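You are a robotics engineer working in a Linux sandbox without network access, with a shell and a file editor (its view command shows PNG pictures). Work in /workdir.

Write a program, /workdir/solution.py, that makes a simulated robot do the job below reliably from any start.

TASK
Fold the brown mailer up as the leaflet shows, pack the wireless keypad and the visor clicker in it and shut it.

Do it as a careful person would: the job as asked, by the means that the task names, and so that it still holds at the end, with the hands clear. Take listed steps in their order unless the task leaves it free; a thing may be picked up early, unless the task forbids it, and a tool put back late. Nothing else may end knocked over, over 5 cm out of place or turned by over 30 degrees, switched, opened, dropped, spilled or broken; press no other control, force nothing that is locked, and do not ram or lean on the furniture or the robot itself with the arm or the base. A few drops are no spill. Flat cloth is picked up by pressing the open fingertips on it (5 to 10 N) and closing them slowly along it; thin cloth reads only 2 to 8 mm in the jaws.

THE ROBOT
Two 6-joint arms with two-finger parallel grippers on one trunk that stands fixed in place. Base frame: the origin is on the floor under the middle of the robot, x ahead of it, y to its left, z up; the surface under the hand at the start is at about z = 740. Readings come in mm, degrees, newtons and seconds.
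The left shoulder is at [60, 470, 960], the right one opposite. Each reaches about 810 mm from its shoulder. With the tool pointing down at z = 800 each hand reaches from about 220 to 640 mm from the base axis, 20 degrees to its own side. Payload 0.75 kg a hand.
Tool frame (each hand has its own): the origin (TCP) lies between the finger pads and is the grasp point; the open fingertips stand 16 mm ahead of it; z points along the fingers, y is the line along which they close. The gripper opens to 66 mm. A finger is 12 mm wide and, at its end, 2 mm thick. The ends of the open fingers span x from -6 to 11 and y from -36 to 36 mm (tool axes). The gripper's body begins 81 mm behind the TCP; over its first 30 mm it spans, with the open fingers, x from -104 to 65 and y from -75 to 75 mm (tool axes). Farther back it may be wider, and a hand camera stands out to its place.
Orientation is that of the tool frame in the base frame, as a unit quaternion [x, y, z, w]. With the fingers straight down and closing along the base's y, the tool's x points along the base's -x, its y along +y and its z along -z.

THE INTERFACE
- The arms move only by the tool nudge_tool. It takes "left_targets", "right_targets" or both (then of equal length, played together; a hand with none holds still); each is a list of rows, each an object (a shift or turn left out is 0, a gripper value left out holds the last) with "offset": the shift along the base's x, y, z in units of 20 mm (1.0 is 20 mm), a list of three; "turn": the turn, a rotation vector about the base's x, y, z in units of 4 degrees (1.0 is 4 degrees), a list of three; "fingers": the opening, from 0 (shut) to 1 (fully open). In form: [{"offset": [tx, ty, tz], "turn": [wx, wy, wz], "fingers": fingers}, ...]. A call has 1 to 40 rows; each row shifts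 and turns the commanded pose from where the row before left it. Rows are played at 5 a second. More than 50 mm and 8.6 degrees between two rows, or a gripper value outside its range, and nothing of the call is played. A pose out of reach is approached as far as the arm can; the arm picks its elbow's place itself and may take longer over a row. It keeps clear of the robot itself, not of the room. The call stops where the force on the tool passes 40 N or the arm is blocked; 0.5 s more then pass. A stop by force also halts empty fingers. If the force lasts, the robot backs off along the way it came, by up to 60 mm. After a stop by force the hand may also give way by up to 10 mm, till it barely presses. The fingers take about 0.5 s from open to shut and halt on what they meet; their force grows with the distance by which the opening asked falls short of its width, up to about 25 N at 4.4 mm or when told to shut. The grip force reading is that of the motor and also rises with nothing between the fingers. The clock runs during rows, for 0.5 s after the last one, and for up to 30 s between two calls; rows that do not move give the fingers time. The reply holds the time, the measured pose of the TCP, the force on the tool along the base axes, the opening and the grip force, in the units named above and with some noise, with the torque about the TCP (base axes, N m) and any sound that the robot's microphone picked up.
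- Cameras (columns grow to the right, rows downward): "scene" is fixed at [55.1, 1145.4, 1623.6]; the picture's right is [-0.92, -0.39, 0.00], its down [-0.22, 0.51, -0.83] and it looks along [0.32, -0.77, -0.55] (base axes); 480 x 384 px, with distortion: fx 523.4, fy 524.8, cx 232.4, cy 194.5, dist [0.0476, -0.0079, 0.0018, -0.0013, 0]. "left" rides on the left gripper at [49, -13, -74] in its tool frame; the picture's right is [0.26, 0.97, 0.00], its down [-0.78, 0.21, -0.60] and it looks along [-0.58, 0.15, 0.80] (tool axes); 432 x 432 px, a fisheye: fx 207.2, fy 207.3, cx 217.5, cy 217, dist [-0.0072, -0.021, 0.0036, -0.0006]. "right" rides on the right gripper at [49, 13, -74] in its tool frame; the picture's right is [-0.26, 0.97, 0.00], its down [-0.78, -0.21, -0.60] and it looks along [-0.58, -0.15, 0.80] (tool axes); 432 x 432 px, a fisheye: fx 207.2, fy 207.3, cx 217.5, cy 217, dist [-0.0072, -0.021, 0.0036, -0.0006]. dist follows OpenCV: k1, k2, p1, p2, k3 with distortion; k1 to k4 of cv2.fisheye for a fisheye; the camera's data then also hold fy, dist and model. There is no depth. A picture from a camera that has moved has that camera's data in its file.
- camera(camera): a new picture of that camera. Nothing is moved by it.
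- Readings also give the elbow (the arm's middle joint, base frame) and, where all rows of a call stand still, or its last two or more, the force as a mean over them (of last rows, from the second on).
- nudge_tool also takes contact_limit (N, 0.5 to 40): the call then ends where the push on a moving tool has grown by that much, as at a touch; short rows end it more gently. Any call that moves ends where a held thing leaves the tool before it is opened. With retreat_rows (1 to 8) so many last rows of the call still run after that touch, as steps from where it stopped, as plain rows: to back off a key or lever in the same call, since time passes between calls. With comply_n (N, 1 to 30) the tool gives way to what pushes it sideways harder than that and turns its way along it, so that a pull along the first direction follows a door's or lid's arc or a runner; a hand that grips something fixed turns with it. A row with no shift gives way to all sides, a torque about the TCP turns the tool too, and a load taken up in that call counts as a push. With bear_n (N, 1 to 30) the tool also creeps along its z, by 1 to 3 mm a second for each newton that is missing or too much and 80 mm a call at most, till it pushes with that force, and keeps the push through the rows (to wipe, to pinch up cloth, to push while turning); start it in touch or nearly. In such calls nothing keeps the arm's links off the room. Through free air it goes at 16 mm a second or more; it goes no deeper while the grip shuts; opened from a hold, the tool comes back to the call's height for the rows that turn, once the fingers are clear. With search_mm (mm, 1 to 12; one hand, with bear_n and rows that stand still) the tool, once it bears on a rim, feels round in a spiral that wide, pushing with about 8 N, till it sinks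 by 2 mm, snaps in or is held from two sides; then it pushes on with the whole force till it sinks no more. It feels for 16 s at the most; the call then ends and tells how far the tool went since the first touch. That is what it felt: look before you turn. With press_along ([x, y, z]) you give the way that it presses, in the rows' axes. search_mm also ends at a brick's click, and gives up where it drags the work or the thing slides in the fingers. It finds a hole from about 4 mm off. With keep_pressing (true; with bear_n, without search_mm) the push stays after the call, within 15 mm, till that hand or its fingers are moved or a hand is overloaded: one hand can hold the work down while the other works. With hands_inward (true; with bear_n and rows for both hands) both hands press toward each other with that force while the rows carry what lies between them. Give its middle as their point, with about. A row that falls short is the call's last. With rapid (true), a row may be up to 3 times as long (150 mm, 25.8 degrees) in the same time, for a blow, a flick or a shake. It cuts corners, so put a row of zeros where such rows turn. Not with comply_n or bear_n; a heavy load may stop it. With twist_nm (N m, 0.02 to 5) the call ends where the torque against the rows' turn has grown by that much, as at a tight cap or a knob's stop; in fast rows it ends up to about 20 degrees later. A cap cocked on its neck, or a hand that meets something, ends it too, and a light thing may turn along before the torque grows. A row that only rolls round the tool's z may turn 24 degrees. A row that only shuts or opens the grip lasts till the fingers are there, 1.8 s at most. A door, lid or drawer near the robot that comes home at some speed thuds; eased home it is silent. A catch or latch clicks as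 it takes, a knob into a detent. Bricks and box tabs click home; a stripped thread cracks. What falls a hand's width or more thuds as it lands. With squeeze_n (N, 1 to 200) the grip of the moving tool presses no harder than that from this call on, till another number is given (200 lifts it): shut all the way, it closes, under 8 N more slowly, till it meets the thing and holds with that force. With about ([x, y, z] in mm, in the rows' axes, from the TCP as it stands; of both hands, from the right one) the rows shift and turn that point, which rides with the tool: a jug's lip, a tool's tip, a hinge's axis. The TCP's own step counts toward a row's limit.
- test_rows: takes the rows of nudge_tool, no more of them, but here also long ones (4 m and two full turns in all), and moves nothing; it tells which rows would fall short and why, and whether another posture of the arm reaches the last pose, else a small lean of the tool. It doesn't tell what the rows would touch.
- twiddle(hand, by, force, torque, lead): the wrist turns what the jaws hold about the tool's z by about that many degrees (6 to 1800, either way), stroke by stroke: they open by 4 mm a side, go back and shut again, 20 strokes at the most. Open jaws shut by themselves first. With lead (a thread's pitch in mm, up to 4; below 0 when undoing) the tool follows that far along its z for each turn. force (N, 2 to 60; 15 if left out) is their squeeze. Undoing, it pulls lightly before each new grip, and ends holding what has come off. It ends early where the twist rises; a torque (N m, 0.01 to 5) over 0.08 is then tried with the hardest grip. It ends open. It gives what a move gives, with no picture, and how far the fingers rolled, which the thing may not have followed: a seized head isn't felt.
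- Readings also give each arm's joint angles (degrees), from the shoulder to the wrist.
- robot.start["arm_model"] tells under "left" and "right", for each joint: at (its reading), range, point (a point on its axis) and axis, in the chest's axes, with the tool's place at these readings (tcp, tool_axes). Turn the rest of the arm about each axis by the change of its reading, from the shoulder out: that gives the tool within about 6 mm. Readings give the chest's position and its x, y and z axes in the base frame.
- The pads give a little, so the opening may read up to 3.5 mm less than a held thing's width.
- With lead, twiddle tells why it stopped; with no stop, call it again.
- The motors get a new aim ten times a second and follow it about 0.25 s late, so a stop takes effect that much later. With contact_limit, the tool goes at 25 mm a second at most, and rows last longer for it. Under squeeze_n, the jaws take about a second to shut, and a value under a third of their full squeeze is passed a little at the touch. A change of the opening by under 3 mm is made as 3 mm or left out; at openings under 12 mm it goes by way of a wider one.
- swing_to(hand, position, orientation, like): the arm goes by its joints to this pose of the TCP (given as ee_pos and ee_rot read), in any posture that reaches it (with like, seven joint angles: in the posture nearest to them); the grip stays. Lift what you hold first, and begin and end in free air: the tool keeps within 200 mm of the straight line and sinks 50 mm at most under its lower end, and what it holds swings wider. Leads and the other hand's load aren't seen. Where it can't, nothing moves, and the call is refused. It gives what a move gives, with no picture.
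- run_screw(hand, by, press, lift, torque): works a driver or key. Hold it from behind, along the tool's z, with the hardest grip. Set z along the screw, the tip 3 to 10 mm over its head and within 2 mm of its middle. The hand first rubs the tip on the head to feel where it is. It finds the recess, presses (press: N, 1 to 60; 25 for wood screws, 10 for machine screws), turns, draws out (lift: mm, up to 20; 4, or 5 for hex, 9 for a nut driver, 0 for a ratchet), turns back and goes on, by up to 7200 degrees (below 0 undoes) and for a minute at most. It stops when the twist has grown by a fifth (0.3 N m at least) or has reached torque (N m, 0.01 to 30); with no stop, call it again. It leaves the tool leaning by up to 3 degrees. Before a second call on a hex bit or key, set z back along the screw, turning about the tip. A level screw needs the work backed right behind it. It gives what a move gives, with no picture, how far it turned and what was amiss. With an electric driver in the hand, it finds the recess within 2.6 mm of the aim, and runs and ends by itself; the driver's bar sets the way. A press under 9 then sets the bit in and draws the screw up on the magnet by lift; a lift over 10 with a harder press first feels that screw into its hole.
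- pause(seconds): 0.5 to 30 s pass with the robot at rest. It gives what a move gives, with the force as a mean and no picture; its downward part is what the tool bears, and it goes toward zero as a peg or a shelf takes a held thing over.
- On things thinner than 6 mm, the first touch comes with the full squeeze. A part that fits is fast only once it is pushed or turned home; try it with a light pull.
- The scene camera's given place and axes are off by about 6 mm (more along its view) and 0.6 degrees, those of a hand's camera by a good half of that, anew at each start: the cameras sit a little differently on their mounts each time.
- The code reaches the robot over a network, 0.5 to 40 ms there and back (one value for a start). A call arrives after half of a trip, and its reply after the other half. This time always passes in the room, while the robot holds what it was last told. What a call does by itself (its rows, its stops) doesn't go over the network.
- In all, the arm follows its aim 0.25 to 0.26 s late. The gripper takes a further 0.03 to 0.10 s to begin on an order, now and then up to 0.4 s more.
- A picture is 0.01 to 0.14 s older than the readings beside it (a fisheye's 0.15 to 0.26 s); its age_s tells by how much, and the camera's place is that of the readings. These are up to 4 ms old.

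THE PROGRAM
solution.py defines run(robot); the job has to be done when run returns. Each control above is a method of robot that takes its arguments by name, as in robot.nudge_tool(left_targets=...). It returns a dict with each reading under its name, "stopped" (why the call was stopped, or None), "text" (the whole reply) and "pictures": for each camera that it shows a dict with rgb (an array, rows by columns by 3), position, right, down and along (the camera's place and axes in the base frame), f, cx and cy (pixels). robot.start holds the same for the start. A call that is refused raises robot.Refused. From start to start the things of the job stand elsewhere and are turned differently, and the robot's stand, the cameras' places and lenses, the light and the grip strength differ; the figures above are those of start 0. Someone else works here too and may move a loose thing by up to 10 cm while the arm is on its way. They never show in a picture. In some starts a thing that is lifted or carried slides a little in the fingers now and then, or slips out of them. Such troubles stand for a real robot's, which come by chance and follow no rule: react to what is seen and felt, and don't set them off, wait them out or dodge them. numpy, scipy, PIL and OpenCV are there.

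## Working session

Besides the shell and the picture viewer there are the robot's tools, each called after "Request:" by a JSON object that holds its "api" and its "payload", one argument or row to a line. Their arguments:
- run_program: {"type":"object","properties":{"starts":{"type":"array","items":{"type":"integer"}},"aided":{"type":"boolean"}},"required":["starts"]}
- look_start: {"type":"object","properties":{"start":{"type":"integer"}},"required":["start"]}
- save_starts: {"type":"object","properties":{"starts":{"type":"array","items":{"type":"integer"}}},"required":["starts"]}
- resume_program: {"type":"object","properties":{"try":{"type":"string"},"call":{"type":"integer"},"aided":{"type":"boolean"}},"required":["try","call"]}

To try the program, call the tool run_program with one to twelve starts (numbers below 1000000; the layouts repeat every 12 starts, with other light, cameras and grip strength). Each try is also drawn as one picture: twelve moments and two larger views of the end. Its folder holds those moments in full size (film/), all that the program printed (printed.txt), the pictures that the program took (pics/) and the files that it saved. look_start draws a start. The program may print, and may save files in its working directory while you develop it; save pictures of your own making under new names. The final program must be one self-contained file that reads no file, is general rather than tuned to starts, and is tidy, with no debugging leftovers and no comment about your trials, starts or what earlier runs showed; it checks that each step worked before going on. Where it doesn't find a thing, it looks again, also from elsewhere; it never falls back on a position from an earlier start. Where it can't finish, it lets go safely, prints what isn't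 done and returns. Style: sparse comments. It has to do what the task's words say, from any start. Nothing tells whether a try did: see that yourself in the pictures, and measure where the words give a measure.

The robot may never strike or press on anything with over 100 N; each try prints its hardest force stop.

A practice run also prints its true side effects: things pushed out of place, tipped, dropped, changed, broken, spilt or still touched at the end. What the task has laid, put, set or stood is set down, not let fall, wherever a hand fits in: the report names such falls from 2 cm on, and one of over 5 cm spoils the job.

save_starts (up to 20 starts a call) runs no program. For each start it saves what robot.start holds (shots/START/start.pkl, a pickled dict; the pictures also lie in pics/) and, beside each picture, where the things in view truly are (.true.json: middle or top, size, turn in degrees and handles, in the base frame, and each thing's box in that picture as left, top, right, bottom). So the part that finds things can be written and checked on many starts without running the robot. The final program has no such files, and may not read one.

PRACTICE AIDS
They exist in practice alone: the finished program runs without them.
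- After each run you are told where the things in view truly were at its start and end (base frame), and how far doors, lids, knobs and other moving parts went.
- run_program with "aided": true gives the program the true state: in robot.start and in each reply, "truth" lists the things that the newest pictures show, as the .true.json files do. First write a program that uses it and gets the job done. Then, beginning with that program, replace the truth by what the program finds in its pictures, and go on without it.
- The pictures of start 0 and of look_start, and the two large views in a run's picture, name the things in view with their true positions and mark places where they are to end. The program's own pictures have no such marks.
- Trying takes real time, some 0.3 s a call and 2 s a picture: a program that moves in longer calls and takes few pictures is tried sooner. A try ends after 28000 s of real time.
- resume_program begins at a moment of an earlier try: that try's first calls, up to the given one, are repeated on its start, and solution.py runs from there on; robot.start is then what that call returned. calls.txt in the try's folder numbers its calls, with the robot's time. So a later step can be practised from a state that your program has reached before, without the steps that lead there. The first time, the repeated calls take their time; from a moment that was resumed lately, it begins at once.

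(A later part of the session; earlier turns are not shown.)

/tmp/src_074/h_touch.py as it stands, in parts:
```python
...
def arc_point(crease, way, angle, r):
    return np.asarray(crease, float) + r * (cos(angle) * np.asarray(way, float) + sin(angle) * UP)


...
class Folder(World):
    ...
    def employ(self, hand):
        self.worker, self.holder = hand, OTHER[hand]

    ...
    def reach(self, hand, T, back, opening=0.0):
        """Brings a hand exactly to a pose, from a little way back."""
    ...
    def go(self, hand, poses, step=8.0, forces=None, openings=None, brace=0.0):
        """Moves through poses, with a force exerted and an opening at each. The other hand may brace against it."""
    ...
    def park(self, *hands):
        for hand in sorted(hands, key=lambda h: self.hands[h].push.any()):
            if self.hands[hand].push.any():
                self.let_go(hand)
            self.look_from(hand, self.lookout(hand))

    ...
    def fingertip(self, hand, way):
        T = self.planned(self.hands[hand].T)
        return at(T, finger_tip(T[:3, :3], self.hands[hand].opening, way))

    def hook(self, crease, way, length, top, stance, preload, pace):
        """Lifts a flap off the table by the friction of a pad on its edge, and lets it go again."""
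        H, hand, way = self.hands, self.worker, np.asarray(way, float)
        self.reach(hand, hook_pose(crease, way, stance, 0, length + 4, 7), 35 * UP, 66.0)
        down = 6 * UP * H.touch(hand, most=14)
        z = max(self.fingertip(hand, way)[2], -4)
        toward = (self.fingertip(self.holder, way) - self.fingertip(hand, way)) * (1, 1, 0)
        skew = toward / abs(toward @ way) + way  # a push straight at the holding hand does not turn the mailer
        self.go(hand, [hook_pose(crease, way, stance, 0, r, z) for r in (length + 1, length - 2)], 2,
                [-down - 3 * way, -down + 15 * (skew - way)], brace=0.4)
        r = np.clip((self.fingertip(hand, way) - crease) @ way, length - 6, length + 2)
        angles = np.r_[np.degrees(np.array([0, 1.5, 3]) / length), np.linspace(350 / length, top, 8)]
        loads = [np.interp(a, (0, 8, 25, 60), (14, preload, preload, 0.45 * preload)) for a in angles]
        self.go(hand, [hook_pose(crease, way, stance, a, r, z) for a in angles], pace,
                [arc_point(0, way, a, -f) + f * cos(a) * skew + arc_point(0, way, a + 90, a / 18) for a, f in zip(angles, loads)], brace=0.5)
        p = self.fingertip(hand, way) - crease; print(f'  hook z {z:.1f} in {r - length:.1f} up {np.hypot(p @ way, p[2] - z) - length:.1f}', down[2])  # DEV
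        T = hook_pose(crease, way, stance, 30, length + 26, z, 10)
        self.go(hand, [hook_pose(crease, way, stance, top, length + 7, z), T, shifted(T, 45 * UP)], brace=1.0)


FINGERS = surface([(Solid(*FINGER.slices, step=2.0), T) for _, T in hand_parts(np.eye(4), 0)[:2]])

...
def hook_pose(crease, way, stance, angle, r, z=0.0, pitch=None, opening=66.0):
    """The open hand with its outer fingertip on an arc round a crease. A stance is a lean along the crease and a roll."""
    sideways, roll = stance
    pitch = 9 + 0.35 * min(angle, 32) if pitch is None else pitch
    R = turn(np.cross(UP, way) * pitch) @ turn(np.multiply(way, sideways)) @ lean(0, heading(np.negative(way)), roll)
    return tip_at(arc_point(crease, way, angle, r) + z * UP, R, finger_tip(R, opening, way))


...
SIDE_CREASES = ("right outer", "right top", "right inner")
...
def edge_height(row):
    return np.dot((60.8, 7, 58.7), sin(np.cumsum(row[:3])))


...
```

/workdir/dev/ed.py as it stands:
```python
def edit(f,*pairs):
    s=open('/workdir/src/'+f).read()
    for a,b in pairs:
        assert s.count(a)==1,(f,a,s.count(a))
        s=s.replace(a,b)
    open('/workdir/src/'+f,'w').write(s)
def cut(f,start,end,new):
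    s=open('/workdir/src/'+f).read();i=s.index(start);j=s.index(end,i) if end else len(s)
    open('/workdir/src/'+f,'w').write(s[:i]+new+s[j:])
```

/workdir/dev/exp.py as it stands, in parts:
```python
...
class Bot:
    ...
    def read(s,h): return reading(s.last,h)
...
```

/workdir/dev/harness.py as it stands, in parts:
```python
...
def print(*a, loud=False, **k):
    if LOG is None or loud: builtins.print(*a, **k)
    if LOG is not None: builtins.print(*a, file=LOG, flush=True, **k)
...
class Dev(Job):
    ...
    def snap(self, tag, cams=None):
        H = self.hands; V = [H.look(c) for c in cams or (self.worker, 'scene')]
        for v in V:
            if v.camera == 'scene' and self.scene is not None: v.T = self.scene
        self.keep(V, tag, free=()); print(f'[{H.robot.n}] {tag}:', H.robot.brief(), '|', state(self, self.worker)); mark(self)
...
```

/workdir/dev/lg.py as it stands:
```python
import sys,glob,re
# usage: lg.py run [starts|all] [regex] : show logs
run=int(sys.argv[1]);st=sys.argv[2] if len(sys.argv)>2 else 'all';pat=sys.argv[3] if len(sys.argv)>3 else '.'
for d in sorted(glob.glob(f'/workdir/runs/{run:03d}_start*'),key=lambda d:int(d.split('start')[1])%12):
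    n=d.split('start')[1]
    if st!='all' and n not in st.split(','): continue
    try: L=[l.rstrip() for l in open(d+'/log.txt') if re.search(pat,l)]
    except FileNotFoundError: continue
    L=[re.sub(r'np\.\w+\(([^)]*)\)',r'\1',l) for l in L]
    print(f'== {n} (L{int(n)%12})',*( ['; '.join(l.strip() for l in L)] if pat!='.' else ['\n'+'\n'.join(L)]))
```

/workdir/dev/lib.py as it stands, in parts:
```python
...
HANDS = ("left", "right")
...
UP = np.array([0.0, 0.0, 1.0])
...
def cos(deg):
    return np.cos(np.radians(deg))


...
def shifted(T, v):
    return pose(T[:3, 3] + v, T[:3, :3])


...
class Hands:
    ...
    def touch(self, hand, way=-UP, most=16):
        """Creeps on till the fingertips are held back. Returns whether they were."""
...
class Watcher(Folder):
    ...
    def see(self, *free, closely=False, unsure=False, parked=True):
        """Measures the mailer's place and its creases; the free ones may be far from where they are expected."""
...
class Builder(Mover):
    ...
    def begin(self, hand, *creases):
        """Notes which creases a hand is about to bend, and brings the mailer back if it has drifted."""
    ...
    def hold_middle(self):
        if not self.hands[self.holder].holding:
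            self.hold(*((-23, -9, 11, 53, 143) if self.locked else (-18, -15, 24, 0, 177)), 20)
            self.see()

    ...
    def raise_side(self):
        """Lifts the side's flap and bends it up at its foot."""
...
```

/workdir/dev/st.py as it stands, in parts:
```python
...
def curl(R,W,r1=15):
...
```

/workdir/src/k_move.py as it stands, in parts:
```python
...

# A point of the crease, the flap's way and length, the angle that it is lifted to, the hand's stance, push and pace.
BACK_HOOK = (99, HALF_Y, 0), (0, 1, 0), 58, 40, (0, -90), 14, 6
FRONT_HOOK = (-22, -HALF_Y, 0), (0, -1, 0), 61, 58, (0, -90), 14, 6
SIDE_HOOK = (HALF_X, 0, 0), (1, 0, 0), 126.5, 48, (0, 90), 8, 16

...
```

Request:
{"api": "run_program", "payload": {
  "starts": [100,101,102,103,105,106],
  "aided": true
}}

```text
start 100: the program ran to its end; ended at 756 s after 556 calls; force stops 0; side effects: wj mailer is still touched; picture: runs/076_start100/film.png
truly, at the start (base frame, mm): brown mailer middle [313.0, 128.0, 741.0], turned -108.0 degrees; wireless keypad middle [417.0, -181.0, 749.0], turned 27.0 degrees; brown mailer inside top [316.0, 127.0, 743.0], turned -108.0 degrees; visor clicker middle [473.0, 342.0, 748.0], turned -15.0 degrees; brown mailer right back ear middle [360.0, -3.0, 741.0], turned to 0.0 degrees (shut 90.0, open 0.0); brown mailer left inner wall middle [371.0, 305.0, 741.0], turned to 0.0 degrees (shut 90.0, open 0.0); brown mailer left wall top middle [360.0, 274.0, 741.0], turned to 0.0 degrees (shut 90.0, open 0.0); brown mailer left outer wall middle [350.0, 242.0, 741.0], turned to -0.0 degrees (shut 90.0, open 0.0); brown mailer right wall top middle [265.0, -17.0, 741.0], turned to 0.0 degrees (shut 90.0, open 0.0);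 brown mailer right outer wall middle [275.0, 15.0, 741.0], turned to -0.0 degrees (shut 90.0, open 0.0); brown mailer right lid wing middle [446.0, -20.0, 741.0], turned to 0.0 degrees (shut 90.0, open 0.0); brown mailer right inner wall middle [255.0, -48.0, 741.0], turned to 0.0 degrees (shut 90.0, open 0.0); brown mailer left front ear middle [266.0, 260.0, 741.0], turned to -0.0 degrees (shut 90.0, open 0.0); brown mailer back wall middle [395.0, 101.0, 741.0], turned to -0.0 degrees (shut 90.0, open 0.0); brown mailer left back ear middle [428.0, 206.0, 741.0], turned to 0.0 degrees (shut 90.0, open 0.0); brown mailer lid middle [476.0, 75.0, 741.0], turned to -0.0 degrees (shut 90.0, open 0.0)
truly, at the end (base frame, mm): brown mailer middle [388.0, -26.0, 741.0], turned -90.0 degrees; wireless keypad middle [552.0, -250.0, 749.0], turned 0.0 degrees; brown mailer inside top [392.0, -26.0, 743.0], turned -90.0 degrees; visor clicker middle [473.0, 342.0, 748.0], turned -15.0 degrees; brown mailer left inner wall middle [387.0, 160.0, 743.0], turned to 1.3 degrees (shut 90.0, open 0.0); brown mailer left wall top middle [387.0, 127.0, 742.0], turned to 1.2 degrees (shut 90.0, open 0.0); brown mailer front wall middle [302.0, -27.0, 742.0], turned to 0.1 degrees (shut 90.0, open 0.0); brown mailer left outer wall middle [388.0, 93.0, 742.0], turned to 0.3 degrees (shut 90.0, open 0.0); brown mailer right outer wall middle [389.0, -145.0, 742.0], turned to 0.2 degrees (shut 90.0, open 0.0); brown mailer back wall middle [475.0, -26.0, 741.0], turned to 0.0 degrees (shut 90.0, open 0.0); brown mailer right front ear middle [303.0, -136.0, 742.0], turned to 0.1 degrees (shut 90.0, open 0.0); brown mailer left back ear middle [473.0, 84.0, 742.0], turned to 0.1 degrees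 (shut 90.0, open 0.0); brown mailer left front ear middle [302.0, 83.0, 742.0], turned to 0.1 degrees (shut 90.0, open 0.0); brown mailer right wall top middle [389.0, -179.0, 742.0], turned to 0.8 degrees (shut 90.0, open 0.0); brown mailer right back ear middle [475.0, -136.0, 742.0], turned to 0.0 degrees (shut 90.0, open 0.0); brown mailer right inner wall middle [389.0, -212.0, 743.0], turned to 0.9 degrees (shut 90.0, open 0.0)
truly, parts that move: brown mailer right back ear turns from 90 (shut) to 0 (open) degrees: 0 at the start, 0 to 0 on the way, 0 at the end; brown mailer left inner wall turns from 90 (shut) to 0 (open) degrees: 0 at the start, 0 to 6.7 on the way, 1.3 at the end; brown mailer left wall top turns from 90 (shut) to 0 (open) degrees: 0 at the start, 0 to 6.6 on the way, 1.2 at the end; brown mailer left outer wall turns from 90 (shut) to 0 (open) degrees: -0 at the start, -0.1 to 3.9 on the way, 0.3 at the end; brown mailer right wall top turns from 90 (shut) to 0 (open) degrees: 0 at the start, 0 to 6 on the way, 0.8 at the end; brown mailer right outer wall turns from 90 (shut) to 0 (open) degrees: -0 at the start, -0.1 to 3.3 on the way, 0.2 at the end; brown mailer right lid wing turns from 90 (shut) to 0 (open) degrees: 0 at the start, 0 to 0.1 on the way, 0.1 at the end; brown mailer right inner wall turns from 90 (shut) to 0 (open) degrees: 0 at the start, 0 to 6 on the way, 0.9 at the end
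done, t 312 cpu 33 stops 0 retries 0

start 101: the program ran to its end; ended at 745 s after 570 calls; force stops 0; side effects: wj mailer is still touched; picture: runs/076_start101/film.png
truly, at the start (base frame, mm): brown mailer middle [357.0, 73.0, 741.0], turned -106.0 degrees; wireless keypad middle [471.0, -181.0, 749.0], turned -104.0 degrees; brown mailer inside top [360.0, 72.0, 743.0], turned -106.0 degrees; visor clicker middle [456.0, 426.0, 748.0], turned -152.0 degrees; brown mailer left front ear middle [304.0, 202.0, 741.0], turned to -0.0 degrees (shut 90.0, open 0.0); brown mailer left wall top middle [398.0, 220.0, 741.0], turned to 0.0 degrees (shut 90.0, open 0.0); brown mailer left inner wall middle [407.0, 252.0, 741.0], turned to 0.0 degrees (shut 90.0, open 0.0); brown mailer left outer wall middle [389.0, 188.0, 741.0], turned to -0.0 degrees (shut 90.0, open 0.0); brown mailer right wall top middle [315.0, -74.0, 741.0], turned to 0.0 degrees (shut 90.0, open 0.0); brown mailer right inner wall middle [306.0, -106.0, 741.0], turned to 0.0 degrees (shut 90.0, open 0.0); brown mailer left back ear middle [469.0, 156.0, 741.0], turned to 0.0 degrees (shut 90.0, open 0.0); brown mailer front wall middle [273.0, 97.0, 741.0], turned to 0.0 degrees (shut 90.0, open 0.0); brown mailer right outer wall middle [324.0, -41.0, 741.0], turned to -0.0 degrees (shut 90.0, open 0.0); brown mailer right front ear middle [244.0, -9.0, 741.0], turned to -0.0 degrees (shut 90.0, open 0.0); brown mailer right back ear middle [409.0, -56.0, 741.0], turned to 0.0 degrees (shut 90.0, open 0.0); brown mailer back wall middle [440.0, 50.0, 741.0], turned to -0.0 degrees (shut 90.0, open 0.0)
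truly, at the end (base frame, mm): brown mailer middle [390.0, -27.0, 741.0], turned -90.0 degrees; wireless keypad middle [558.0, -239.0, 749.0], turned 0.0 degrees; brown mailer inside top [394.0, -27.0, 743.0], turned -90.0 degrees; visor clicker middle [456.0, 426.0, 748.0], turned -152.0 degrees; brown mailer left inner wall middle [390.0, 159.0, 742.0], turned to -0.1 degrees (shut 90.0, open 0.0); brown mailer left wall top middle [390.0, 126.0, 742.0], turned to 0.3 degrees (shut 90.0, open 0.0); brown mailer front wall middle [303.0, -27.0, 742.0], turned to 0.1 degrees (shut 90.0, open 0.0); brown mailer left outer wall middle [390.0, 92.0, 742.0], turned to 0.3 degrees (shut 90.0, open 0.0); brown mailer right outer wall middle [390.0, -146.0, 742.0], turned to 0.2 degrees (shut 90.0, open 0.0); brown mailer back wall middle [477.0, -27.0, 741.0], turned to 0.0 degrees (shut 90.0, open 0.0); brown mailer right front ear middle [304.0, -137.0, 742.0], turned to 0.2 degrees (shut 90.0, open 0.0); brown mailer left back ear middle [476.0, 83.0, 742.0], turned to 0.1 degrees (shut 90.0, open 0.0); brown mailer left front ear middle [304.0, 83.0, 742.0], turned to 0.0 degrees (shut 90.0, open 0.0); brown mailer right wall top middle [390.0, -180.0, 742.0], turned to 0.8 degrees (shut 90.0, open 0.0); brown mailer right back ear middle [475.0, -137.0, 742.0], turned to 0.2 degrees (shut 90.0, open 0.0); brown mailer right inner wall middle [390.0, -213.0, 743.0], turned to 0.9 degrees (shut 90.0, open 0.0)
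truly, parts that move: brown mailer left front ear turns from 90 (shut) to 0 (open) degrees: -0 at the start, -0 to 0.1 on the way, 0 at the end; brown mailer left wall top turns from 90 (shut) to 0 (open) degrees: 0 at the start, -0.1 to 5.8 on the way, 0.3 at the end; brown mailer left inner wall turns from 90 (shut) to 0 (open) degrees: 0 at the start, -0.1 to 6 on the way, -0.1 at the end; brown mailer left outer wall turns from 90 (shut) to 0 (open) degrees: -0 at the start, -0.1 to 3.3 on the way, 0.3 at the end; brown mailer right wall top turns from 90 (shut) to 0 (open) degrees: 0 at the start, 0 to 6.2 on the way, 0.8 at the end; brown mailer right inner wall turns from 90 (shut) to 0 (open) degrees: 0 at the start, 0 to 6.6 on the way, 0.9 at the end; brown mailer left back ear turns from 90 (shut) to 0 (open) degrees: 0 at the start, 0 to 0.1 on the way, 0.1 at the end; brown mailer front wall turns from 90 (shut) to 0 (open) degrees: 0 at the start, 0 to 0.2 on the way, 0.1 at the end
done, t 295 cpu 32 stops 0 retries 0

start 102: the program ran to its end; ended at 798 s after 599 calls; force stops 0; side effects: wj mailer is still touched; picture: runs/076_start102/film.png
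truly, at the start (base frame, mm): brown mailer middle [331.0, 96.0, 741.0], turned -111.0 degrees; wireless keypad middle [470.0, -185.0, 749.0], turned 13.0 degrees; brown mailer inside top [334.0, 94.0, 743.0], turned -111.0 degrees; visor clicker middle [436.0, 369.0, 748.0], turned 82.0 degrees; brown mailer right back ear middle [371.0, -38.0, 741.0], turned to 0.0 degrees (shut 90.0, open 0.0); brown mailer right outer wall middle [288.0, -15.0, 741.0], turned to -0.0 degrees (shut 90.0, open 0.0); brown mailer right wall top middle [275.0, -47.0, 741.0], turned to 0.0 degrees (shut 90.0, open 0.0); brown mailer right inner wall middle [263.0, -78.0, 741.0], turned to 0.0 degrees (shut 90.0, open 0.0); brown mailer right lid wing middle [456.0, -60.0, 741.0], turned to 0.0 degrees (shut 90.0, open 0.0); brown mailer back wall middle [412.0, 64.0, 741.0], turned to -0.0 degrees (shut 90.0, open 0.0); brown mailer right front ear middle [211.0, 24.0, 741.0], turned to -0.0 degrees (shut 90.0, open 0.0); brown mailer lid middle [492.0, 33.0, 741.0], turned to -0.0 degrees (shut 90.0, open 0.0); brown mailer front wall middle [250.0, 127.0, 741.0], turned to 0.0 degrees (shut 90.0, open 0.0); brown mailer tuck flap middle [568.0, 4.0, 741.0], turned to -0.0 degrees (shut 90.0, open 0.0); brown mailer left outer wall middle [374.0, 207.0, 741.0], turned to -0.0 degrees (shut 90.0, open 0.0); brown mailer left back ear middle [450.0, 167.0, 741.0], turned to 0.0 degrees (shut 90.0, open 0.0)
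truly, at the end (base frame, mm): brown mailer middle [380.0, -25.0, 741.0], turned -93.0 degrees; wireless keypad middle [543.0, -245.0, 749.0], turned -1.0 degrees; brown mailer inside top [384.0, -25.0, 743.0], turned -93.0 degrees; visor clicker middle [436.0, 369.0, 748.0], turned 82.0 degrees; brown mailer left inner wall middle [389.0, 161.0, 743.0], turned to 1.2 degrees (shut 90.0, open 0.0); brown mailer left wall top middle [387.0, 128.0, 742.0], turned to 1.1 degrees (shut 90.0, open 0.0); brown mailer front wall middle [294.0, -21.0, 742.0], turned to 0.1 degrees (shut 90.0, open 0.0); brown mailer left outer wall middle [386.0, 94.0, 742.0], turned to 0.4 degrees (shut 90.0, open 0.0); brown mailer right outer wall middle [375.0, -144.0, 742.0], turned to 0.0 degrees (shut 90.0, open 0.0); brown mailer back wall middle [467.0, -29.0, 741.0], turned to 0.0 degrees (shut 90.0, open 0.0); brown mailer right front ear middle [290.0, -131.0, 742.0], turned to 0.0 degrees (shut 90.0, open 0.0); brown mailer left back ear middle [471.0, 81.0, 742.0], turned to 0.1 degrees (shut 90.0, open 0.0); brown mailer left front ear middle [300.0, 89.0, 742.0], turned to 0.1 degrees (shut 90.0, open 0.0); brown mailer right wall top middle [373.0, -178.0, 742.0], turned to 0.9 degrees (shut 90.0, open 0.0); brown mailer right back ear middle [461.0, -139.0, 742.0], turned to 0.1 degrees (shut 90.0, open 0.0); brown mailer right inner wall middle [372.0, -211.0, 743.0], turned to 0.9 degrees (shut 90.0, open 0.0)
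truly, parts that move: brown mailer right back ear turns from 90 (shut) to 0 (open) degrees: 0 at the start, 0 to 0.1 on the way, 0.1 at the end; brown mailer right outer wall turns from 90 (shut) to 0 (open) degrees: -0 at the start, -0.1 to 4.1 on the way, 0 at the end; brown mailer right wall top turns from 90 (shut) to 0 (open) degrees: 0 at the start, -0.1 to 6.4 on the way, 0.9 at the end; brown mailer right inner wall turns from 90 (shut) to 0 (open) degrees: 0 at the start, -0.1 to 7.1 on the way, 0.9 at the end; brown mailer right lid wing turns from 90 (shut) to 0 (open) degrees: 0 at the start, 0 to 0.1 on the way, 0 at the end; brown mailer back wall turns from 90 (shut) to 0 (open) degrees: -0 at the start, -0 to -0 on the way, 0 at the end; brown mailer right front ear turns from 90 (shut) to 0 (open) degrees: -0 at the start, -0 to 0.1 on the way, 0 at the end; brown mailer lid turns from 90 (shut) to 0 (open) degrees: -0 at the start, -0 to -0 on the way, -0 at the end
done, t 285 cpu 33 stops 0 retries 0

start 103: the program ran to its end; ended at 782 s after 588 calls; force stops 0; side effects: wj mailer is still touched; picture: runs/076_start103/film.png
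truly, at the start (base frame, mm): brown mailer middle [315.0, 5.0, 741.0], turned -84.0 degrees; wireless keypad middle [530.0, -281.0, 749.0], turned -144.0 degrees; brown mailer inside top [319.0, 5.0, 743.0], turned -84.0 degrees; visor clicker middle [429.0, 254.0, 748.0], turned 108.0 degrees; brown mailer right wall top middle [330.0, -148.0, 741.0], turned to 0.0 degrees (shut 90.0, open 0.0); brown mailer right back ear middle [411.0, -96.0, 741.0], turned to 0.0 degrees (shut 90.0, open 0.0); brown mailer right inner wall middle [333.0, -181.0, 741.0], turned to 0.0 degrees (shut 90.0, open 0.0); brown mailer right outer wall middle [327.0, -114.0, 741.0], turned to -0.0 degrees (shut 90.0, open 0.0); brown mailer right lid wing middle [497.0, -77.0, 741.0], turned to 0.0 degrees (shut 90.0, open 0.0); brown mailer right front ear middle [240.0, -113.0, 741.0], turned to -0.0 degrees (shut 90.0, open 0.0); brown mailer back wall middle [401.0, 13.0, 741.0], turned to -0.0 degrees (shut 90.0, open 0.0); brown mailer left wall top middle [300.0, 157.0, 741.0], turned to 0.0 degrees (shut 90.0, open 0.0); brown mailer left outer wall middle [303.0, 123.0, 741.0], turned to -0.0 degrees (shut 90.0, open 0.0); brown mailer lid middle [486.0, 22.0, 741.0], turned to -0.0 degrees (shut 90.0, open 0.0); brown mailer left inner wall middle [296.0, 190.0, 741.0], turned to 0.0 degrees (shut 90.0, open 0.0); brown mailer left back ear middle [389.0, 122.0, 741.0], turned to 0.0 degrees (shut 90.0, open 0.0)
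truly, at the end (base frame, mm): brown mailer middle [392.0, -26.0, 741.0], turned -89.0 degrees; wireless keypad middle [549.0, -306.0, 749.0], turned 150.0 degrees; brown mailer inside top [396.0, -26.0, 743.0], turned -89.0 degrees; visor clicker middle [440.0, 255.0, 748.0], turned -120.0 degrees; brown mailer left inner wall middle [388.0, 160.0, 743.0], turned to 1.2 degrees (shut 90.0, open 0.0); brown mailer left wall top middle [389.0, 127.0, 742.0], turned to 1.1 degrees (shut 90.0, open 0.0); brown mailer front wall middle [305.0, -28.0, 742.0], turned to 0.1 degrees (shut 90.0, open 0.0); brown mailer left outer wall middle [389.0, 93.0, 742.0], turned to 0.3 degrees (shut 90.0, open 0.0); brown mailer right outer wall middle [394.0, -145.0, 742.0], turned to 0.2 degrees (shut 90.0, open 0.0); brown mailer back wall middle [479.0, -25.0, 741.0], turned to 0.0 degrees (shut 90.0, open 0.0); brown mailer right front ear middle [308.0, -138.0, 742.0], turned to 0.0 degrees (shut 90.0, open 0.0); brown mailer left back ear middle [475.0, 85.0, 742.0], turned to 0.0 degrees (shut 90.0, open 0.0); brown mailer left front ear middle [304.0, 82.0, 742.0], turned to 0.0 degrees (shut 90.0, open 0.0); brown mailer right wall top middle [395.0, -179.0, 742.0], turned to 0.7 degrees (shut 90.0, open 0.0); brown mailer right back ear middle [479.0, -135.0, 742.0], turned to 0.0 degrees (shut 90.0, open 0.0); brown mailer right inner wall middle [395.0, -212.0, 743.0], turned to 0.8 degrees (shut 90.0, open 0.0)
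truly, parts that move: brown mailer right wall top turns from 90 (shut) to 0 (open) degrees: 0 at the start, 0 to 6.5 on the way, 0.7 at the end; brown mailer right back ear turns from 90 (shut) to 0 (open) degrees: 0 at the start, 0 to 0 on the way, 0 at the end; brown mailer right inner wall turns from 90 (shut) to 0 (open) degrees: 0 at the start, 0 to 7.1 on the way, 0.8 at the end; brown mailer right outer wall turns from 90 (shut) to 0 (open) degrees: -0 at the start, -0.1 to 3.4 on the way, 0.2 at the end; brown mailer right lid wing turns from 90 (shut) to 0 (open) degrees: 0 at the start, 0 to 0.1 on the way, 0.1 at the end; brown mailer right front ear turns from 90 (shut) to 0 (open) degrees: -0 at the start, -0 to -0 on the way, 0 at the end; brown mailer back wall turns from 90 (shut) to 0 (open) degrees: -0 at the start, -0 to -0 on the way, 0 at the end; brown mailer left wall top turns from 90 (shut) to 0 (open) degrees: 0 at the start, 0 to 5.6 on the way, 1.1 at the end
done, t 337 cpu 42 stops 0 retries 0

start 105: the program ran to its end; ended at 709 s after 544 calls; force stops 0; side effects: wj mailer is still touched; picture: runs/076_start105/film.png
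truly, at the start (base frame, mm): brown mailer middle [309.0, 34.0, 741.0], turned -94.0 degrees; wireless keypad middle [499.0, -308.0, 749.0], turned -143.0 degrees; brown mailer inside top [313.0, 33.0, 743.0], turned -94.0 degrees; visor clicker middle [303.0, 350.0, 748.0], turned 119.0 degrees; brown mailer left outer wall middle [319.0, 152.0, 741.0], turned to -0.0 degrees (shut 90.0, open 0.0); brown mailer left wall top middle [321.0, 186.0, 741.0], turned to 0.0 degrees (shut 90.0, open 0.0); brown mailer right wall top middle [298.0, -119.0, 741.0], turned to 0.0 degrees (shut 90.0, open 0.0); brown mailer right outer wall middle [300.0, -85.0, 741.0], turned to -0.0 degrees (shut 90.0, open 0.0); brown mailer right inner wall middle [295.0, -152.0, 741.0], turned to 0.0 degrees (shut 90.0, open 0.0); brown mailer left inner wall middle [324.0, 219.0, 741.0], turned to 0.0 degrees (shut 90.0, open 0.0); brown mailer right back ear middle [386.0, -83.0, 741.0], turned to 0.0 degrees (shut 90.0, open 0.0); brown mailer left back ear middle [403.0, 137.0, 741.0], turned to 0.0 degrees (shut 90.0, open 0.0); brown mailer left front ear middle [233.0, 150.0, 741.0], turned to -0.0 degrees (shut 90.0, open 0.0); brown mailer right front ear middle [216.0, -69.0, 741.0], turned to -0.0 degrees (shut 90.0, open 0.0); brown mailer back wall middle [396.0, 27.0, 741.0], turned to -0.0 degrees (shut 90.0, open 0.0); brown mailer right lid wing middle [474.0, -79.0, 741.0], turned to 0.0 degrees (shut 90.0, open 0.0)
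truly, at the end (base frame, mm): brown mailer middle [391.0, -22.0, 741.0], turned -92.0 degrees; wireless keypad middle [509.0, -347.0, 749.0], turned 90.0 degrees; brown mailer inside top [395.0, -22.0, 743.0], turned -92.0 degrees; visor clicker middle [303.0, 350.0, 748.0], turned 119.0 degrees; brown mailer left inner wall middle [398.0, 164.0, 743.0], turned to 1.1 degrees (shut 90.0, open 0.0); brown mailer left wall top middle [397.0, 131.0, 742.0], turned to 1.0 degrees (shut 90.0, open 0.0); brown mailer front wall middle [304.0, -18.0, 742.0], turned to 0.1 degrees (shut 90.0, open 0.0); brown mailer left outer wall middle [396.0, 97.0, 742.0], turned to 0.4 degrees (shut 90.0, open 0.0); brown mailer right outer wall middle [387.0, -141.0, 742.0], turned to 0.1 degrees (shut 90.0, open 0.0); brown mailer back wall middle [478.0, -25.0, 741.0], turned to 0.0 degrees (shut 90.0, open 0.0); brown mailer right front ear middle [301.0, -128.0, 742.0], turned to 0.0 degrees (shut 90.0, open 0.0); brown mailer left back ear middle [481.0, 85.0, 742.0], turned to 0.0 degrees (shut 90.0, open 0.0); brown mailer left front ear middle [310.0, 91.0, 742.0], turned to 0.0 degrees (shut 90.0, open 0.0); brown mailer right wall top middle [385.0, -174.0, 742.0], turned to 0.8 degrees (shut 90.0, open 0.0); brown mailer right back ear middle [473.0, -135.0, 742.0], turned to 0.0 degrees (shut 90.0, open 0.0); brown mailer right inner wall middle [384.0, -208.0, 743.0], turned to 0.9 degrees (shut 90.0, open 0.0)
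truly, parts that move: brown mailer left outer wall turns from 90 (shut) to 0 (open) degrees: -0 at the start, -0 to 3.3 on the way, 0.4 at the end; brown mailer left wall top turns from 90 (shut) to 0 (open) degrees: 0 at the start, 0 to 4.9 on the way, 1 at the end; brown mailer right wall top turns from 90 (shut) to 0 (open) degrees: 0 at the start, 0 to 6.2 on the way, 0.8 at the end; brown mailer right outer wall turns from 90 (shut) to 0 (open) degrees: -0 at the start, -0.1 to 3.8 on the way, 0.1 at the end; brown mailer right inner wall turns from 90 (shut) to 0 (open) degrees: 0 at the start, 0 to 6.4 on the way, 0.9 at the end; brown mailer left inner wall turns from 90 (shut) to 0 (open) degrees: 0 at the start, 0 to 5.3 on the way, 1.1 at the end; brown mailer right back ear turns from 90 (shut) to 0 (open) degrees: 0 at the start, 0 to 0 on the way, 0 at the end; brown mailer left back ear turns from 90 (shut) to 0 (open) degrees: 0 at the start, 0 to 0 on the way, 0 at the end
done, t 261 cpu 31 stops 0 retries 0

start 106: the program ran to its end; ended at 957 s after 767 calls; force stops 1, the hardest at 40 N; side effects: wj mailer is still touched; picture: runs/076_start106/film.png
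truly, at the start (base frame, mm): brown mailer middle [442.0, -8.0, 741.0], turned -145.0 degrees; wireless keypad middle [355.0, -295.0, 749.0], turned -79.0 degrees; brown mailer inside top [444.0, -11.0, 743.0], turned -145.0 degrees; visor clicker middle [677.0, 215.0, 748.0], turned -93.0 degrees; brown mailer right inner wall middle [290.0, -116.0, 741.0], turned to 0.0 degrees (shut 90.0, open 0.0); brown mailer right wall top middle [317.0, -96.0, 741.0], turned to 0.0 degrees (shut 90.0, open 0.0); brown mailer right back ear middle [402.0, -141.0, 741.0], turned to 0.0 degrees (shut 90.0, open 0.0); brown mailer right outer wall middle [345.0, -77.0, 741.0], turned to -0.0 degrees (shut 90.0, open 0.0); brown mailer right lid wing middle [461.0, -206.0, 741.0], turned to 0.0 degrees (shut 90.0, open 0.0); brown mailer right front ear middle [303.0, -2.0, 741.0], turned to -0.0 degrees (shut 90.0, open 0.0); brown mailer back wall middle [492.0, -79.0, 741.0], turned to -0.0 degrees (shut 90.0, open 0.0); brown mailer lid middle [542.0, -148.0, 741.0], turned to -0.0 degrees (shut 90.0, open 0.0); brown mailer front wall middle [392.0, 63.0, 741.0], turned to 0.0 degrees (shut 90.0, open 0.0); brown mailer tuck flap middle [589.0, -215.0, 741.0], turned to -0.0 degrees (shut 90.0, open 0.0)
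truly, at the end (base frame, mm): brown mailer middle [398.0, -36.0, 741.0], turned -93.0 degrees; wireless keypad middle [345.0, -306.0, 749.0], turned 61.0 degrees; brown mailer inside top [402.0, -36.0, 743.0], turned -93.0 degrees; visor clicker middle [677.0, 215.0, 748.0], turned -93.0 degrees; brown mailer left inner wall middle [409.0, 150.0, 743.0], turned to 1.2 degrees (shut 90.0, open 0.0); brown mailer left wall top middle [407.0, 116.0, 742.0], turned to 1.1 degrees (shut 90.0, open 0.0); brown mailer left outer wall middle [405.0, 83.0, 742.0], turned to 0.1 degrees (shut 90.0, open 0.0); brown mailer front wall middle [312.0, -31.0, 742.0], turned to 0.3 degrees (shut 90.0, open 0.0); brown mailer right outer wall middle [392.0, -155.0, 742.0], turned to 0.2 degrees (shut 90.0, open 0.0); brown mailer back wall middle [485.0, -41.0, 741.0], turned to 0.0 degrees (shut 90.0, open 0.0); brown mailer right front ear middle [307.0, -141.0, 742.0], turned to 0.0 degrees (shut 90.0, open 0.0); brown mailer left back ear middle [490.0, 69.0, 742.0], turned to 0.0 degrees (shut 90.0, open 0.0); brown mailer left front ear middle [319.0, 78.0, 742.0], turned to 0.0 degrees (shut 90.0, open 0.0); brown mailer right wall top middle [390.0, -189.0, 742.0], turned to 0.7 degrees (shut 90.0, open 0.0); brown mailer right back ear middle [478.0, -151.0, 742.0], turned to 0.1 degrees (shut 90.0, open 0.0); brown mailer right inner wall middle [388.0, -222.0, 743.0], turned to 0.8 degrees (shut 90.0, open 0.0)
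truly, parts that move: brown mailer right inner wall turns from 90 (shut) to 0 (open) degrees: 0 at the start, -0.1 to 4.9 on the way, 0.8 at the end; brown mailer right wall top turns from 90 (shut) to 0 (open) degrees: 0 at the start, 0 to 4.7 on the way, 0.7 at the end; brown mailer right back ear turns from 90 (shut) to 0 (open) degrees: 0 at the start, 0 to 0.1 on the way, 0.1 at the end; brown mailer right outer wall turns from 90 (shut) to 0 (open) degrees: -0 at the start, -0.1 to 3.9 on the way, 0.2 at the end; brown mailer right lid wing turns from 90 (shut) to 0 (open) degrees: 0 at the start, 0 to 0.3 on the way, 0.2 at the end; brown mailer right front ear turns from 90 (shut) to 0 (open) degrees: -0 at the start, -0 to -0 on the way, 0 at the end; brown mailer back wall turns from 90 (shut) to 0 (open) degrees: -0 at the start, -0 to -0 on the way, 0 at the end; brown mailer lid turns from 90 (shut) to 0 (open) degrees: -0 at the start, -0 to -0 on the way, -0 at the end
done, t 434 cpu 42 stops 0 retries 0
```

```bash
cd /workdir; cat > dev/hk3.py <<'E'
import sys,glob,re
T={}
for d in sorted(glob.glob(f'/workdir/runs/{int(sys.argv[1]):03d}_start*')):
    k={}
    for l in open(d+'/log.txt'):
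        m=re.match(r'HK (\w+) (.*): z (\S+) in (\S+) w (\S+) (\S+) (\S+) up (\S+) edge (\S+)',l)
        if m:
            k[m[1]]=k.get(m[1],0)+1
            T.setdefault((k[m[1]],m[2]),[]).append(f"{float(m[9]):3.0f}/{float(m[8]):2.0f}")
        if 'TROUBLE' in l: print(d[-3:],l)
for k,v in T.items(): print(f'{k[0]} {k[1]:42s}',' '.join(v))
E
python3 dev/hk3.py 76; grep HK runs/076_start102/log.txt; python3 dev/lg.py 76 106 | head -60 | cut -c1-180
```

```text
102 TROUBLE a hand is blocked

106 TROUBLE a hand is blocked

1 sq 0 drift 0 pace 16 push 15 old 1          10/ 9   8/ 8   7/ 7  11/11  11/10   9/ 9  12/11   8/ 8  10/11  10/11   8/ 8  11/10
2 sq 3 drift 0 pace 6 push 8 old 0            12/ 9  13/10   9/ 8  13/12  13/10  13/11  12/10  10/10  11/10  13/12  11/10  12/11
3 sq 3 drift -3 pace 6 push 8 old 0           11/ 8  10/10  12/ 9  11/ 9  12/10  11/ 9  12/10  11/ 9  11/ 9   9/ 8   9/ 8  12/ 9
4 sq 5 drift 0 pace 6 push 8 old 0            11/10  13/10  12/11  11/ 9  12/10  12/ 9  14/12   8/ 9  10/10   3/12  10/ 9  11/11
5 sq 5 drift -3 pace 6 push 8 old 0           13/11   8/ 6  14/12  13/10  12/ 9  11/ 9   9/ 8  11/ 9  12/11  10/ 8  10/ 8  10/ 9
6 sq 5 drift 0 pace 1 push 8 old 0            12/11  14/12  12/11  10/10  13/10  10/10  14/11  13/11  11/10  12/ 9  10/ 9  12/11
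7 sq 8 drift 0 pace 6 push 8 old 0            12/10  11/10  14/11  12/11  14/12  12/ 9  15/13  13/10  14/13  11/10  10/ 9  16/16
8 sq 8 drift -3 pace 6 push 12 old 0          12/11   9/ 9   9/ 8   6/ 7  10/ 8  12/10  10/ 9   8/ 7   9/ 9   8/ 8   9/ 9  14/12
9 sq 0 drift 0 pace 16 push 15 old 1          10/ 8  10/ 9  11/10   7/ 7  10/ 9  10/ 9  12/11  11/10  11/12  11/10  10/11  13/11
HK right sq 0 drift 0 pace 16 push 15 old 1: z -0.2 in -0.3 w 58.5 58.5 57.6 up 10.3 edge 11.1 3 2 2
HK right sq 3 drift 0 pace 6 push 8 old 0: z 0.0 in -1.0 w 57.3 57.9 57.3 up 10.1 edge 12.8 3 3 3
HK right sq 3 drift -3 pace 6 push 8 old 0: z 0.2 in -1.2 w 57.3 57.9 56.1 up 9.8 edge 11.8 3 3 3
HK right sq 5 drift 0 pace 6 push 8 old 0: z -0.2 in -1.9 w 57.3 57.9 57.9 up 9.6 edge 11.6 1 5 5
HK right sq 5 drift -3 pace 6 push 8 old 0: z 0.1 in -1.2 w 57.3 57.6 58.5 up 9.1 edge 12.0 0 6 6
HK right sq 5 drift 0 pace 1 push 8 old 0: z 0.0 in -1.6 w 57.3 57.9 58.2 up 10.2 edge 13.0 2 4 4
HK right sq 8 drift 0 pace 6 push 8 old 0: z -0.2 in -1.1 w 57.0 51.3 51.6 up 12.5 edge 14.5 0 6 7
HK right sq 8 drift -3 pace 6 push 12 old 0: z 0.3 in -0.6 w 57.9 55.2 56.4 up 7.9 edge 9.5 4 0 0
HK right sq 0 drift 0 pace 16 push 15 old 1: z 0.0 in -0.9 w 58.8 58.8 58.5 up 9.1 edge 9.6 3 1 1
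HK left sq 0 drift 0 pace 16 push 15 old 1: z 1.7 in -1.3 w 58.8 58.8 58.5 up 9.2 edge 9.1 3 1 1
HK left sq 3 drift 0 pace 6 push 8 old 0: z 2.0 in -1.0 w 57.0 57.6 57.0 up 11.3 edge 13.3 3 3 3
HK left sq 3 drift -3 pace 6 push 8 old 0: z 1.9 in -1.1 w 57.3 57.6 57.6 up 8.8 edge 10.7 3 2 2
HK left sq 5 drift 0 pace 6 push 8 old 0: z 1.9 in -1.5 w 57.3 57.6 57.6 up 9.3 edge 12.0 2 4 3
HK left sq 5 drift -3 pace 6 push 8 old 0: z 2.1 in -2.3 w 56.7 55.5 56.1 up 9.0 edge 10.7 2 2 2
HK left sq 5 drift 0 pace 1 push 8 old 0: z 1.8 in -2.3 w 57.3 55.8 56.1 up 10.0 edge 10.0 3 2 2
HK left sq 8 drift 0 pace 6 push 8 old 0: z 1.9 in -2.5 w 57.0 46.2 46.5 up 9.4 edge 12.1 0 5 6
HK left sq 8 drift -3 pace 6 push 12 old 0: z 1.9 in -2.1 w 57.6 50.7 51.0 up 10.4 edge 11.5 0 5 6
HK left sq 0 drift 0 pace 16 push 15 old 1: z 1.8 in -1.8 w 58.5 58.5 58.2 up 8.8 edge 10.4 3 2 2
== 106 (L10) 
/workdir/runs/076_start106
calibrated [ 440.7  -11.1 -145.3] 0.29 26
item clicker [676.1 207.5 -94.8] 0.89
item keypad [ 351.5 -297.2  -79.2] 0.92
MARK 0 call 70 t 119 cpu 16
spot [390. -34.] -91.0
blank [440.9 -10.8] -145.3 scene 294 0.97
item clicker [676.3 207.9 -95.8] 0.89
item keypad [ 351.4 -297.1  -79.3] 0.97
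item keypad [ 351.5 -297.1  -79.4] 0.97
aside keypad (338, -308, 60) (0, 0, 0)
blank [441.1 -11. ] -145.3 scene 294 0.97
item clicker [676.6 208.1 -96.1] 0.89
item keypad [ 340.9 -308.    59.9] 0.96
slide [-70. -10.   3.] [125.   0.   3.] (0, 0)
  slid [array([-1.5,  0.4,  0.2]), array([-0.4, -0.5, -0.3])]
blank [413.9 -31. ] -108.4 scene 280 0.95
item clicker [676.3 208.  -95.7] 0.9
item keypad [ 340.9 -308.    60. ] 0.96
slide [-70. -10.   3.] [125.   0.   3.] (0, 0)
  slid [array([-2.8,  0.1, -0.3]), array([ 0.6, -1. , -0.3])]
blank [406.9 -35.8] -98.2 scene 279 0.94
item clicker [676.  208.1 -95.4] 0.89
item keypad [ 340.6 -308.    59.9] 0.96
slide [-70. -10.   3.] [125.   0.   3.] (0, 0)
  slid [array([-2.9,  1.8, -4.2]), array([ 0.4,  0.3, -0.3])]
blank [404.3 -34.8] -97.3 scene 279 0.95
item clicker [676.3 208.  -95.9] 0.89
item keypad [ 340.8 -308.    60.1] 0.96
slide [-70. -10.   3.] [125.   0.   3.] (0, 0)
  slid [array([-1.2,  3.7, -0.1]), array([-0.1,  0.6, -0.4])]
blank [402.8 -34.4] -96.4 scene 278 0.94
item clicker [676.3 208.5 -95.8] 0.89
item keypad [ 341.1 -307.9   59.9] 0.97
slide [-70. -10.   3.] [125.   0.   3.] (0, 0)
  slid [array([-1.8,  2.8, -0.3]), array([-2.1,  0.4,  0.2])]
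blank [395.6 -34.3] -94.6 scene 273 0.93
item clicker [675.7 208.  -95. ] 0.89
item keypad [ 340.8 -307.7   59.9] 0.96
[308] make_room: box=397,-32,-94 Rtop=1 | saw  0.72
MARK 1 call 308 t 434 cpu 42
done, t 434 cpu 42 stops 0 retries 0
slide [-70. -10.   3.] [125.   0.   3.] (0, 0)
  slid [array([-2.2,  1.7, -0.4]), array([-0.4, -0.1, -0.2])]
[344] move_to: box=397,-32,-92 | saw  0.72
[361] hold_middle: box=398,-35,-92 | saw  0.73
HK right sq 0 drift 0 pace 16 push 15 old 1: z -0.5 in -1.3 w 57.8 57.8 57.4 up 8.4 edge 8.3 3 1 1
HK right sq 3 drift 0 pace 6 push 8 old 0: z -0.7 in -0.8 w 57.1 57.4 56.8 up 10.3 edge 11.0 3 2 2
[401] run: Rinner=1 | saw Router=-0 Rtop=-0 Rinner=2 0.78
HK right sq 3 drift -3 pace 6 push 8 old 0: z -0.5 in -1.2 w 57.1 57.1 54.8 up 8.0 edge 9.3 2 2 2
HK right sq 5 drift 0 pace 6 push 8 old 0: z -0.8 in -1.3 w 56.8 57.1 57.1 up 9.0 edge 10.5 2 3 3
[436] run:  | saw Router=0 Rtop=-1 Rinner=3 0.77
HK right sq 5 drift -3 pace 6 push 8 old 0: z -0.8 in -1.8 w 56.8 53.1 53.5 up 8.5 edge 10.5 2 3 3
HK right sq 5 drift 0 pace 1 push 8 old 0: z -0.6 in -1.9 w 56.8 55.1 55.4 up 8.6 edge 10.3 2 3 3
[473] run:  | saw Router=0 Rtop=-0 Rinner=2 0.78
HK right sq 8 drift 0 pace 6 push 8 old 0: z -0.6 in -2.0 w 56.8 49.8 50.5 up 8.8 edge 10.4 0 5 5
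HK right sq 8 drift -3 pace 6 push 12 old 0: z -0.5 in -1.7 w 57.4 56.1 57.1 up 9.0 edge 8.7 4 0 0
[511] run: Rinner=0 Rtop=0 | saw Router=-0 Rtop=-2 Rinner=2 0.78
HK right sq 0 drift 0 pace 16 push 15 old 1: z -0.5 in -1.2 w 57.8 57.8 57.4 up 10.8 edge 10.0 3 2 1
```

```bash
cd /workdir; cat > /tmp/ed1.py <<'E'
exec(open('dev/ed.py').read())
cut('h_touch.py','    def hook(self, crease','FINGERS = surface','''    def hook(self, crease, way, length, top, stance, preload, curl):
        """Lifts a flap off the table by the friction of a pad on its edge, and lets it go again."""
        H, hand, way = self.hands, self.worker, np.asarray(way, float)
        self.reach(hand, hook_pose(crease, way, stance, 0, length + 4, 7), 35 * UP, 66.0)
        down = 0.45 * preload * UP * H.touch(hand, most=14)
        z = max(self.fingertip(hand, way)[2], -4)
        toward = (self.fingertip(self.holder, way) - self.fingertip(hand, way)) * (1, 1, 0)
        skew = toward / abs(toward @ way) + way  # a push straight at the holding hand does not turn the mailer
        self.go(hand, [hook_pose(crease, way, stance, 0, r, z) for r in (length + 1, length - 2)], 2,
                [-down - 3 * way, -down + (preload + 1) * (skew - way)], brace=0.4)
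        r = np.clip((self.fingertip(hand, way) - crease) @ way, length - 6, length + 2)
        angles = np.r_[np.degrees(np.array([0, 1.5, 3]) / length), np.linspace(350 / length, top, 8)]
        loads = np.interp(angles, (25, 60), (preload, 0.45 * preload))
        self.go(hand, [hook_pose(crease, way, stance, a, r - curl * (a / top) ** 2, z) for a in angles], 6,
                [arc_point(0, way, a, -f) + f * cos(a) * skew + arc_point(0, way, a + 90, a / 18) for a, f in zip(angles, loads)], brace=0.5)
        p = self.fingertip(hand, way) - crease; print(f'  hook z {z:.1f} in {r - length:.1f} up {np.hypot(p @ way, p[2] - z) - length:.1f}', down[2])  # DEV
        if curl: self.snap('hooked', ('scene',))  # DEV
        T = hook_pose(crease, way, stance, 30, length + 26, z, 10)
        self.go(hand, [hook_pose(crease, way, stance, top, length + 7, z), T, shifted(T, 45 * UP)], brace=1.0)


''')
edit('k_move.py',
 ("the hand's stance, push and pace.","the hand's stance and push,\n# and by how much the flap is let curl."),
 ('58, 40, (0, -90), 14, 6','58, 40, (0, -90), 14, 0'),('61, 58, (0, -90), 14, 6','61, 58, (0, -90), 14, 0'),
 ('126.5, 48, (0, 90), 8, 16','126.5, 26, (0, 90), 8, 11'))
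E
python3 /tmp/ed1.py; cat > dev/e18.py <<'E'
def run(robot):
    R,H,W=begin(robot,'/workdir/runs/074_start102/m/551.pkl')
    W.employ('right')
    for k in range(3):
        W.hold_middle()
        W.hook(*SIDE_HOOK); W.see(*SIDE_CREASES)
        if edge_height(W.side) > 14: break
    W.raise_side()
    W.park(*HANDS)
    W.employ('left')
    for k in range(3):
        W.hold_middle()
        W.hook(*SIDE_HOOK); W.see(*SIDE_CREASES)
        if edge_height(W.side) > 14: break
    W.raise_side()
E
python3 dev/mk.py dev/e18.py
```

```text
(no output)
```

Request:
{"api": "resume_program", "payload": {
  "try": "074_start102",
  "call": 551,
  "aided": true
}}

```text
start 102: the program crashed; ended at 951 s after 39 calls; force stops 0; side effects: none; picture: runs/077_start102/film.png
truly, at the start (base frame, mm): brown mailer middle [331.0, 96.0, 741.0], turned -111.0 degrees; wireless keypad middle [470.0, -185.0, 749.0], turned 13.0 degrees; brown mailer inside top [334.0, 94.0, 743.0], turned -111.0 degrees; visor clicker middle [436.0, 369.0, 748.0], turned 82.0 degrees; brown mailer right back ear middle [371.0, -38.0, 741.0], turned to 0.0 degrees (shut 90.0, open 0.0); brown mailer right outer wall middle [288.0, -15.0, 741.0], turned to -0.0 degrees (shut 90.0, open 0.0); brown mailer right wall top middle [275.0, -47.0, 741.0], turned to 0.0 degrees (shut 90.0, open 0.0); brown mailer right inner wall middle [263.0, -78.0, 741.0], turned to 0.0 degrees (shut 90.0, open 0.0); brown mailer right lid wing middle [456.0, -60.0, 741.0], turned to 0.0 degrees (shut 90.0, open 0.0); brown mailer back wall middle [412.0, 64.0, 741.0], turned to -0.0 degrees (shut 90.0, open 0.0); brown mailer right front ear middle [211.0, 24.0, 741.0], turned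 to -0.0 degrees (shut 90.0, open 0.0); brown mailer lid middle [492.0, 33.0, 741.0], turned to -0.0 degrees (shut 90.0, open 0.0); brown mailer front wall middle [250.0, 127.0, 741.0], turned to 0.0 degrees (shut 90.0, open 0.0); brown mailer tuck flap middle [568.0, 4.0, 741.0], turned to -0.0 degrees (shut 90.0, open 0.0); brown mailer left outer wall middle [374.0, 207.0, 741.0], turned to -0.0 degrees (shut 90.0, open 0.0); brown mailer left back ear middle [450.0, 167.0, 741.0], turned to 0.0 degrees (shut 90.0, open 0.0)
truly, at the end (base frame, mm): brown mailer middle [383.0, -30.0, 741.0], turned -92.0 degrees; wireless keypad middle [543.0, -245.0, 749.0], turned -1.0 degrees; brown mailer inside top [387.0, -30.0, 743.0], turned -92.0 degrees; visor clicker middle [436.0, 369.0, 748.0], turned 82.0 degrees; brown mailer right inner wall middle [377.0, -176.0, 819.0], turned to 15.4 degrees (shut 90.0, open 0.0); brown mailer left inner wall middle [390.0, 156.0, 742.0], turned to -0.1 degrees (shut 90.0, open 0.0); brown mailer right outer wall middle [378.0, -139.0, 764.0], turned to 46.3 degrees (shut 90.0, open 0.0); brown mailer left wall top middle [389.0, 123.0, 742.0], turned to 0.5 degrees (shut 90.0, open 0.0); brown mailer left lid wing middle [505.0, 65.0, 841.0], turned to 0.0 degrees (shut 90.0, open 0.0); brown mailer left front ear middle [353.0, 59.0, 772.0], turned to 84.5 degrees (shut 90.0, open 0.0); brown mailer right front ear middle [346.0, -114.0, 772.0], turned to 88.5 degrees (shut 90.0, open 0.0); brown mailer right lid wing middle [497.0, -134.0, 840.0], turned to -1.0 degrees (shut 90.0, open 0.0); brown mailer left back ear middle [437.0, 56.0, 779.0], turned to 84.1 degrees (shut 90.0, open 0.0); brown mailer right back ear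 middle [430.0, -119.0, 779.0], turned to 83.3 degrees (shut 90.0, open 0.0); brown mailer left outer wall middle [387.0, 89.0, 742.0], turned to 0.1 degrees (shut 90.0, open 0.0); brown mailer front wall middle [324.0, -27.0, 772.0], turned to 86.4 degrees (shut 90.0, open 0.0)
truly, parts that move: brown mailer right back ear turns from 90 (shut) to 0 (open) degrees: 0 at the start, 0 to 87.4 on the way, 83.3 at the end; brown mailer right outer wall turns from 90 (shut) to 0 (open) degrees: -0 at the start, -0 to 86.4 on the way, 46.3 at the end; brown mailer right wall top turns from 90 (shut) to 0 (open) degrees: 0 at the start, 0 to 17.7 on the way, 5.1 at the end; brown mailer right inner wall turns from 90 (shut) to 0 (open) degrees: 0 at the start, -0.1 to 37.3 on the way, 15.4 at the end; brown mailer right lid wing turns from 90 (shut) to 0 (open) degrees: 0 at the start, -1.1 to 0 on the way, -1 at the end; brown mailer back wall turns from 90 (shut) to 0 (open) degrees: -0 at the start, -0 to 58.5 on the way, 58.5 at the end; brown mailer right front ear turns from 90 (shut) to 0 (open) degrees: -0 at the start, -0 to 89 on the way, 88.5 at the end; brown mailer lid turns from 90 (shut) to 0 (open) degrees: -0 at the start, -0.6 to -0 on the way, -0.6 at the end
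Traceback (most recent call last):
  File "solution.py", line 2620, in run
    W.hold_middle()
    ~~~~~~~~~~~~~^^
  File "solution.py", line 1988, in hold_middle
    self.hold(*((-23, -9, 11, 53, 143) if self.locked else (-18, -15, 24, 0, 177)), 20)
    ~~~~~~~~~^^^^^^^^^^^^^^^^^^^^^^^^^^^^^^^^^^^^^^^^^^^^^^^^^^^^^^^^^^^^^^^^^^^^^^^^^^
  File "solution.py", line 1082, in hold
    self.bear(self.holder, plan(*self.choose(self.holder, options, plan, 0.0, ["floor"]))[0][0], newtons)
                                 ~~~~~~~~~~~^^^^^^^^^^^^^^^^^^^^^^^^^^^^^^^^^^^^^^^^^^^^
  File "solution.py", line 1023, in choose
    raise Trouble(f"the {hand} hand has no room")
<run_path>.Trouble: the right hand has no room
```

```bash
cd /workdir; cut -c1-200 runs/077_start102/log.txt
```

```text
/workdir/runs/077_start102
  hook z -0.2 in -1.4 up -14.4 3.6
[565] hooked: box=382,-29,-92 back=58 front=86 Lbe=84 Lfe=85 lid=-1 Rbe=83 Rfe=88 Rinner=37 Rwing=-1 Rtop=18 tuck=-1 | r tip [157.2  -1.3  60.7] aim [159.7  -0.   60.1] F [ 3.4 -1.3 -2.4] w 66.0
[570] run: Rinner=13 Rtop=2 | saw Router=3 Rtop=5 Rinner=2 0.73  
[586] raise_side: Lfe=84 Rinner=15 Router=47 Rtop=5 | saw Router=46 Rtop=7 Rinner=14 0.75  
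```

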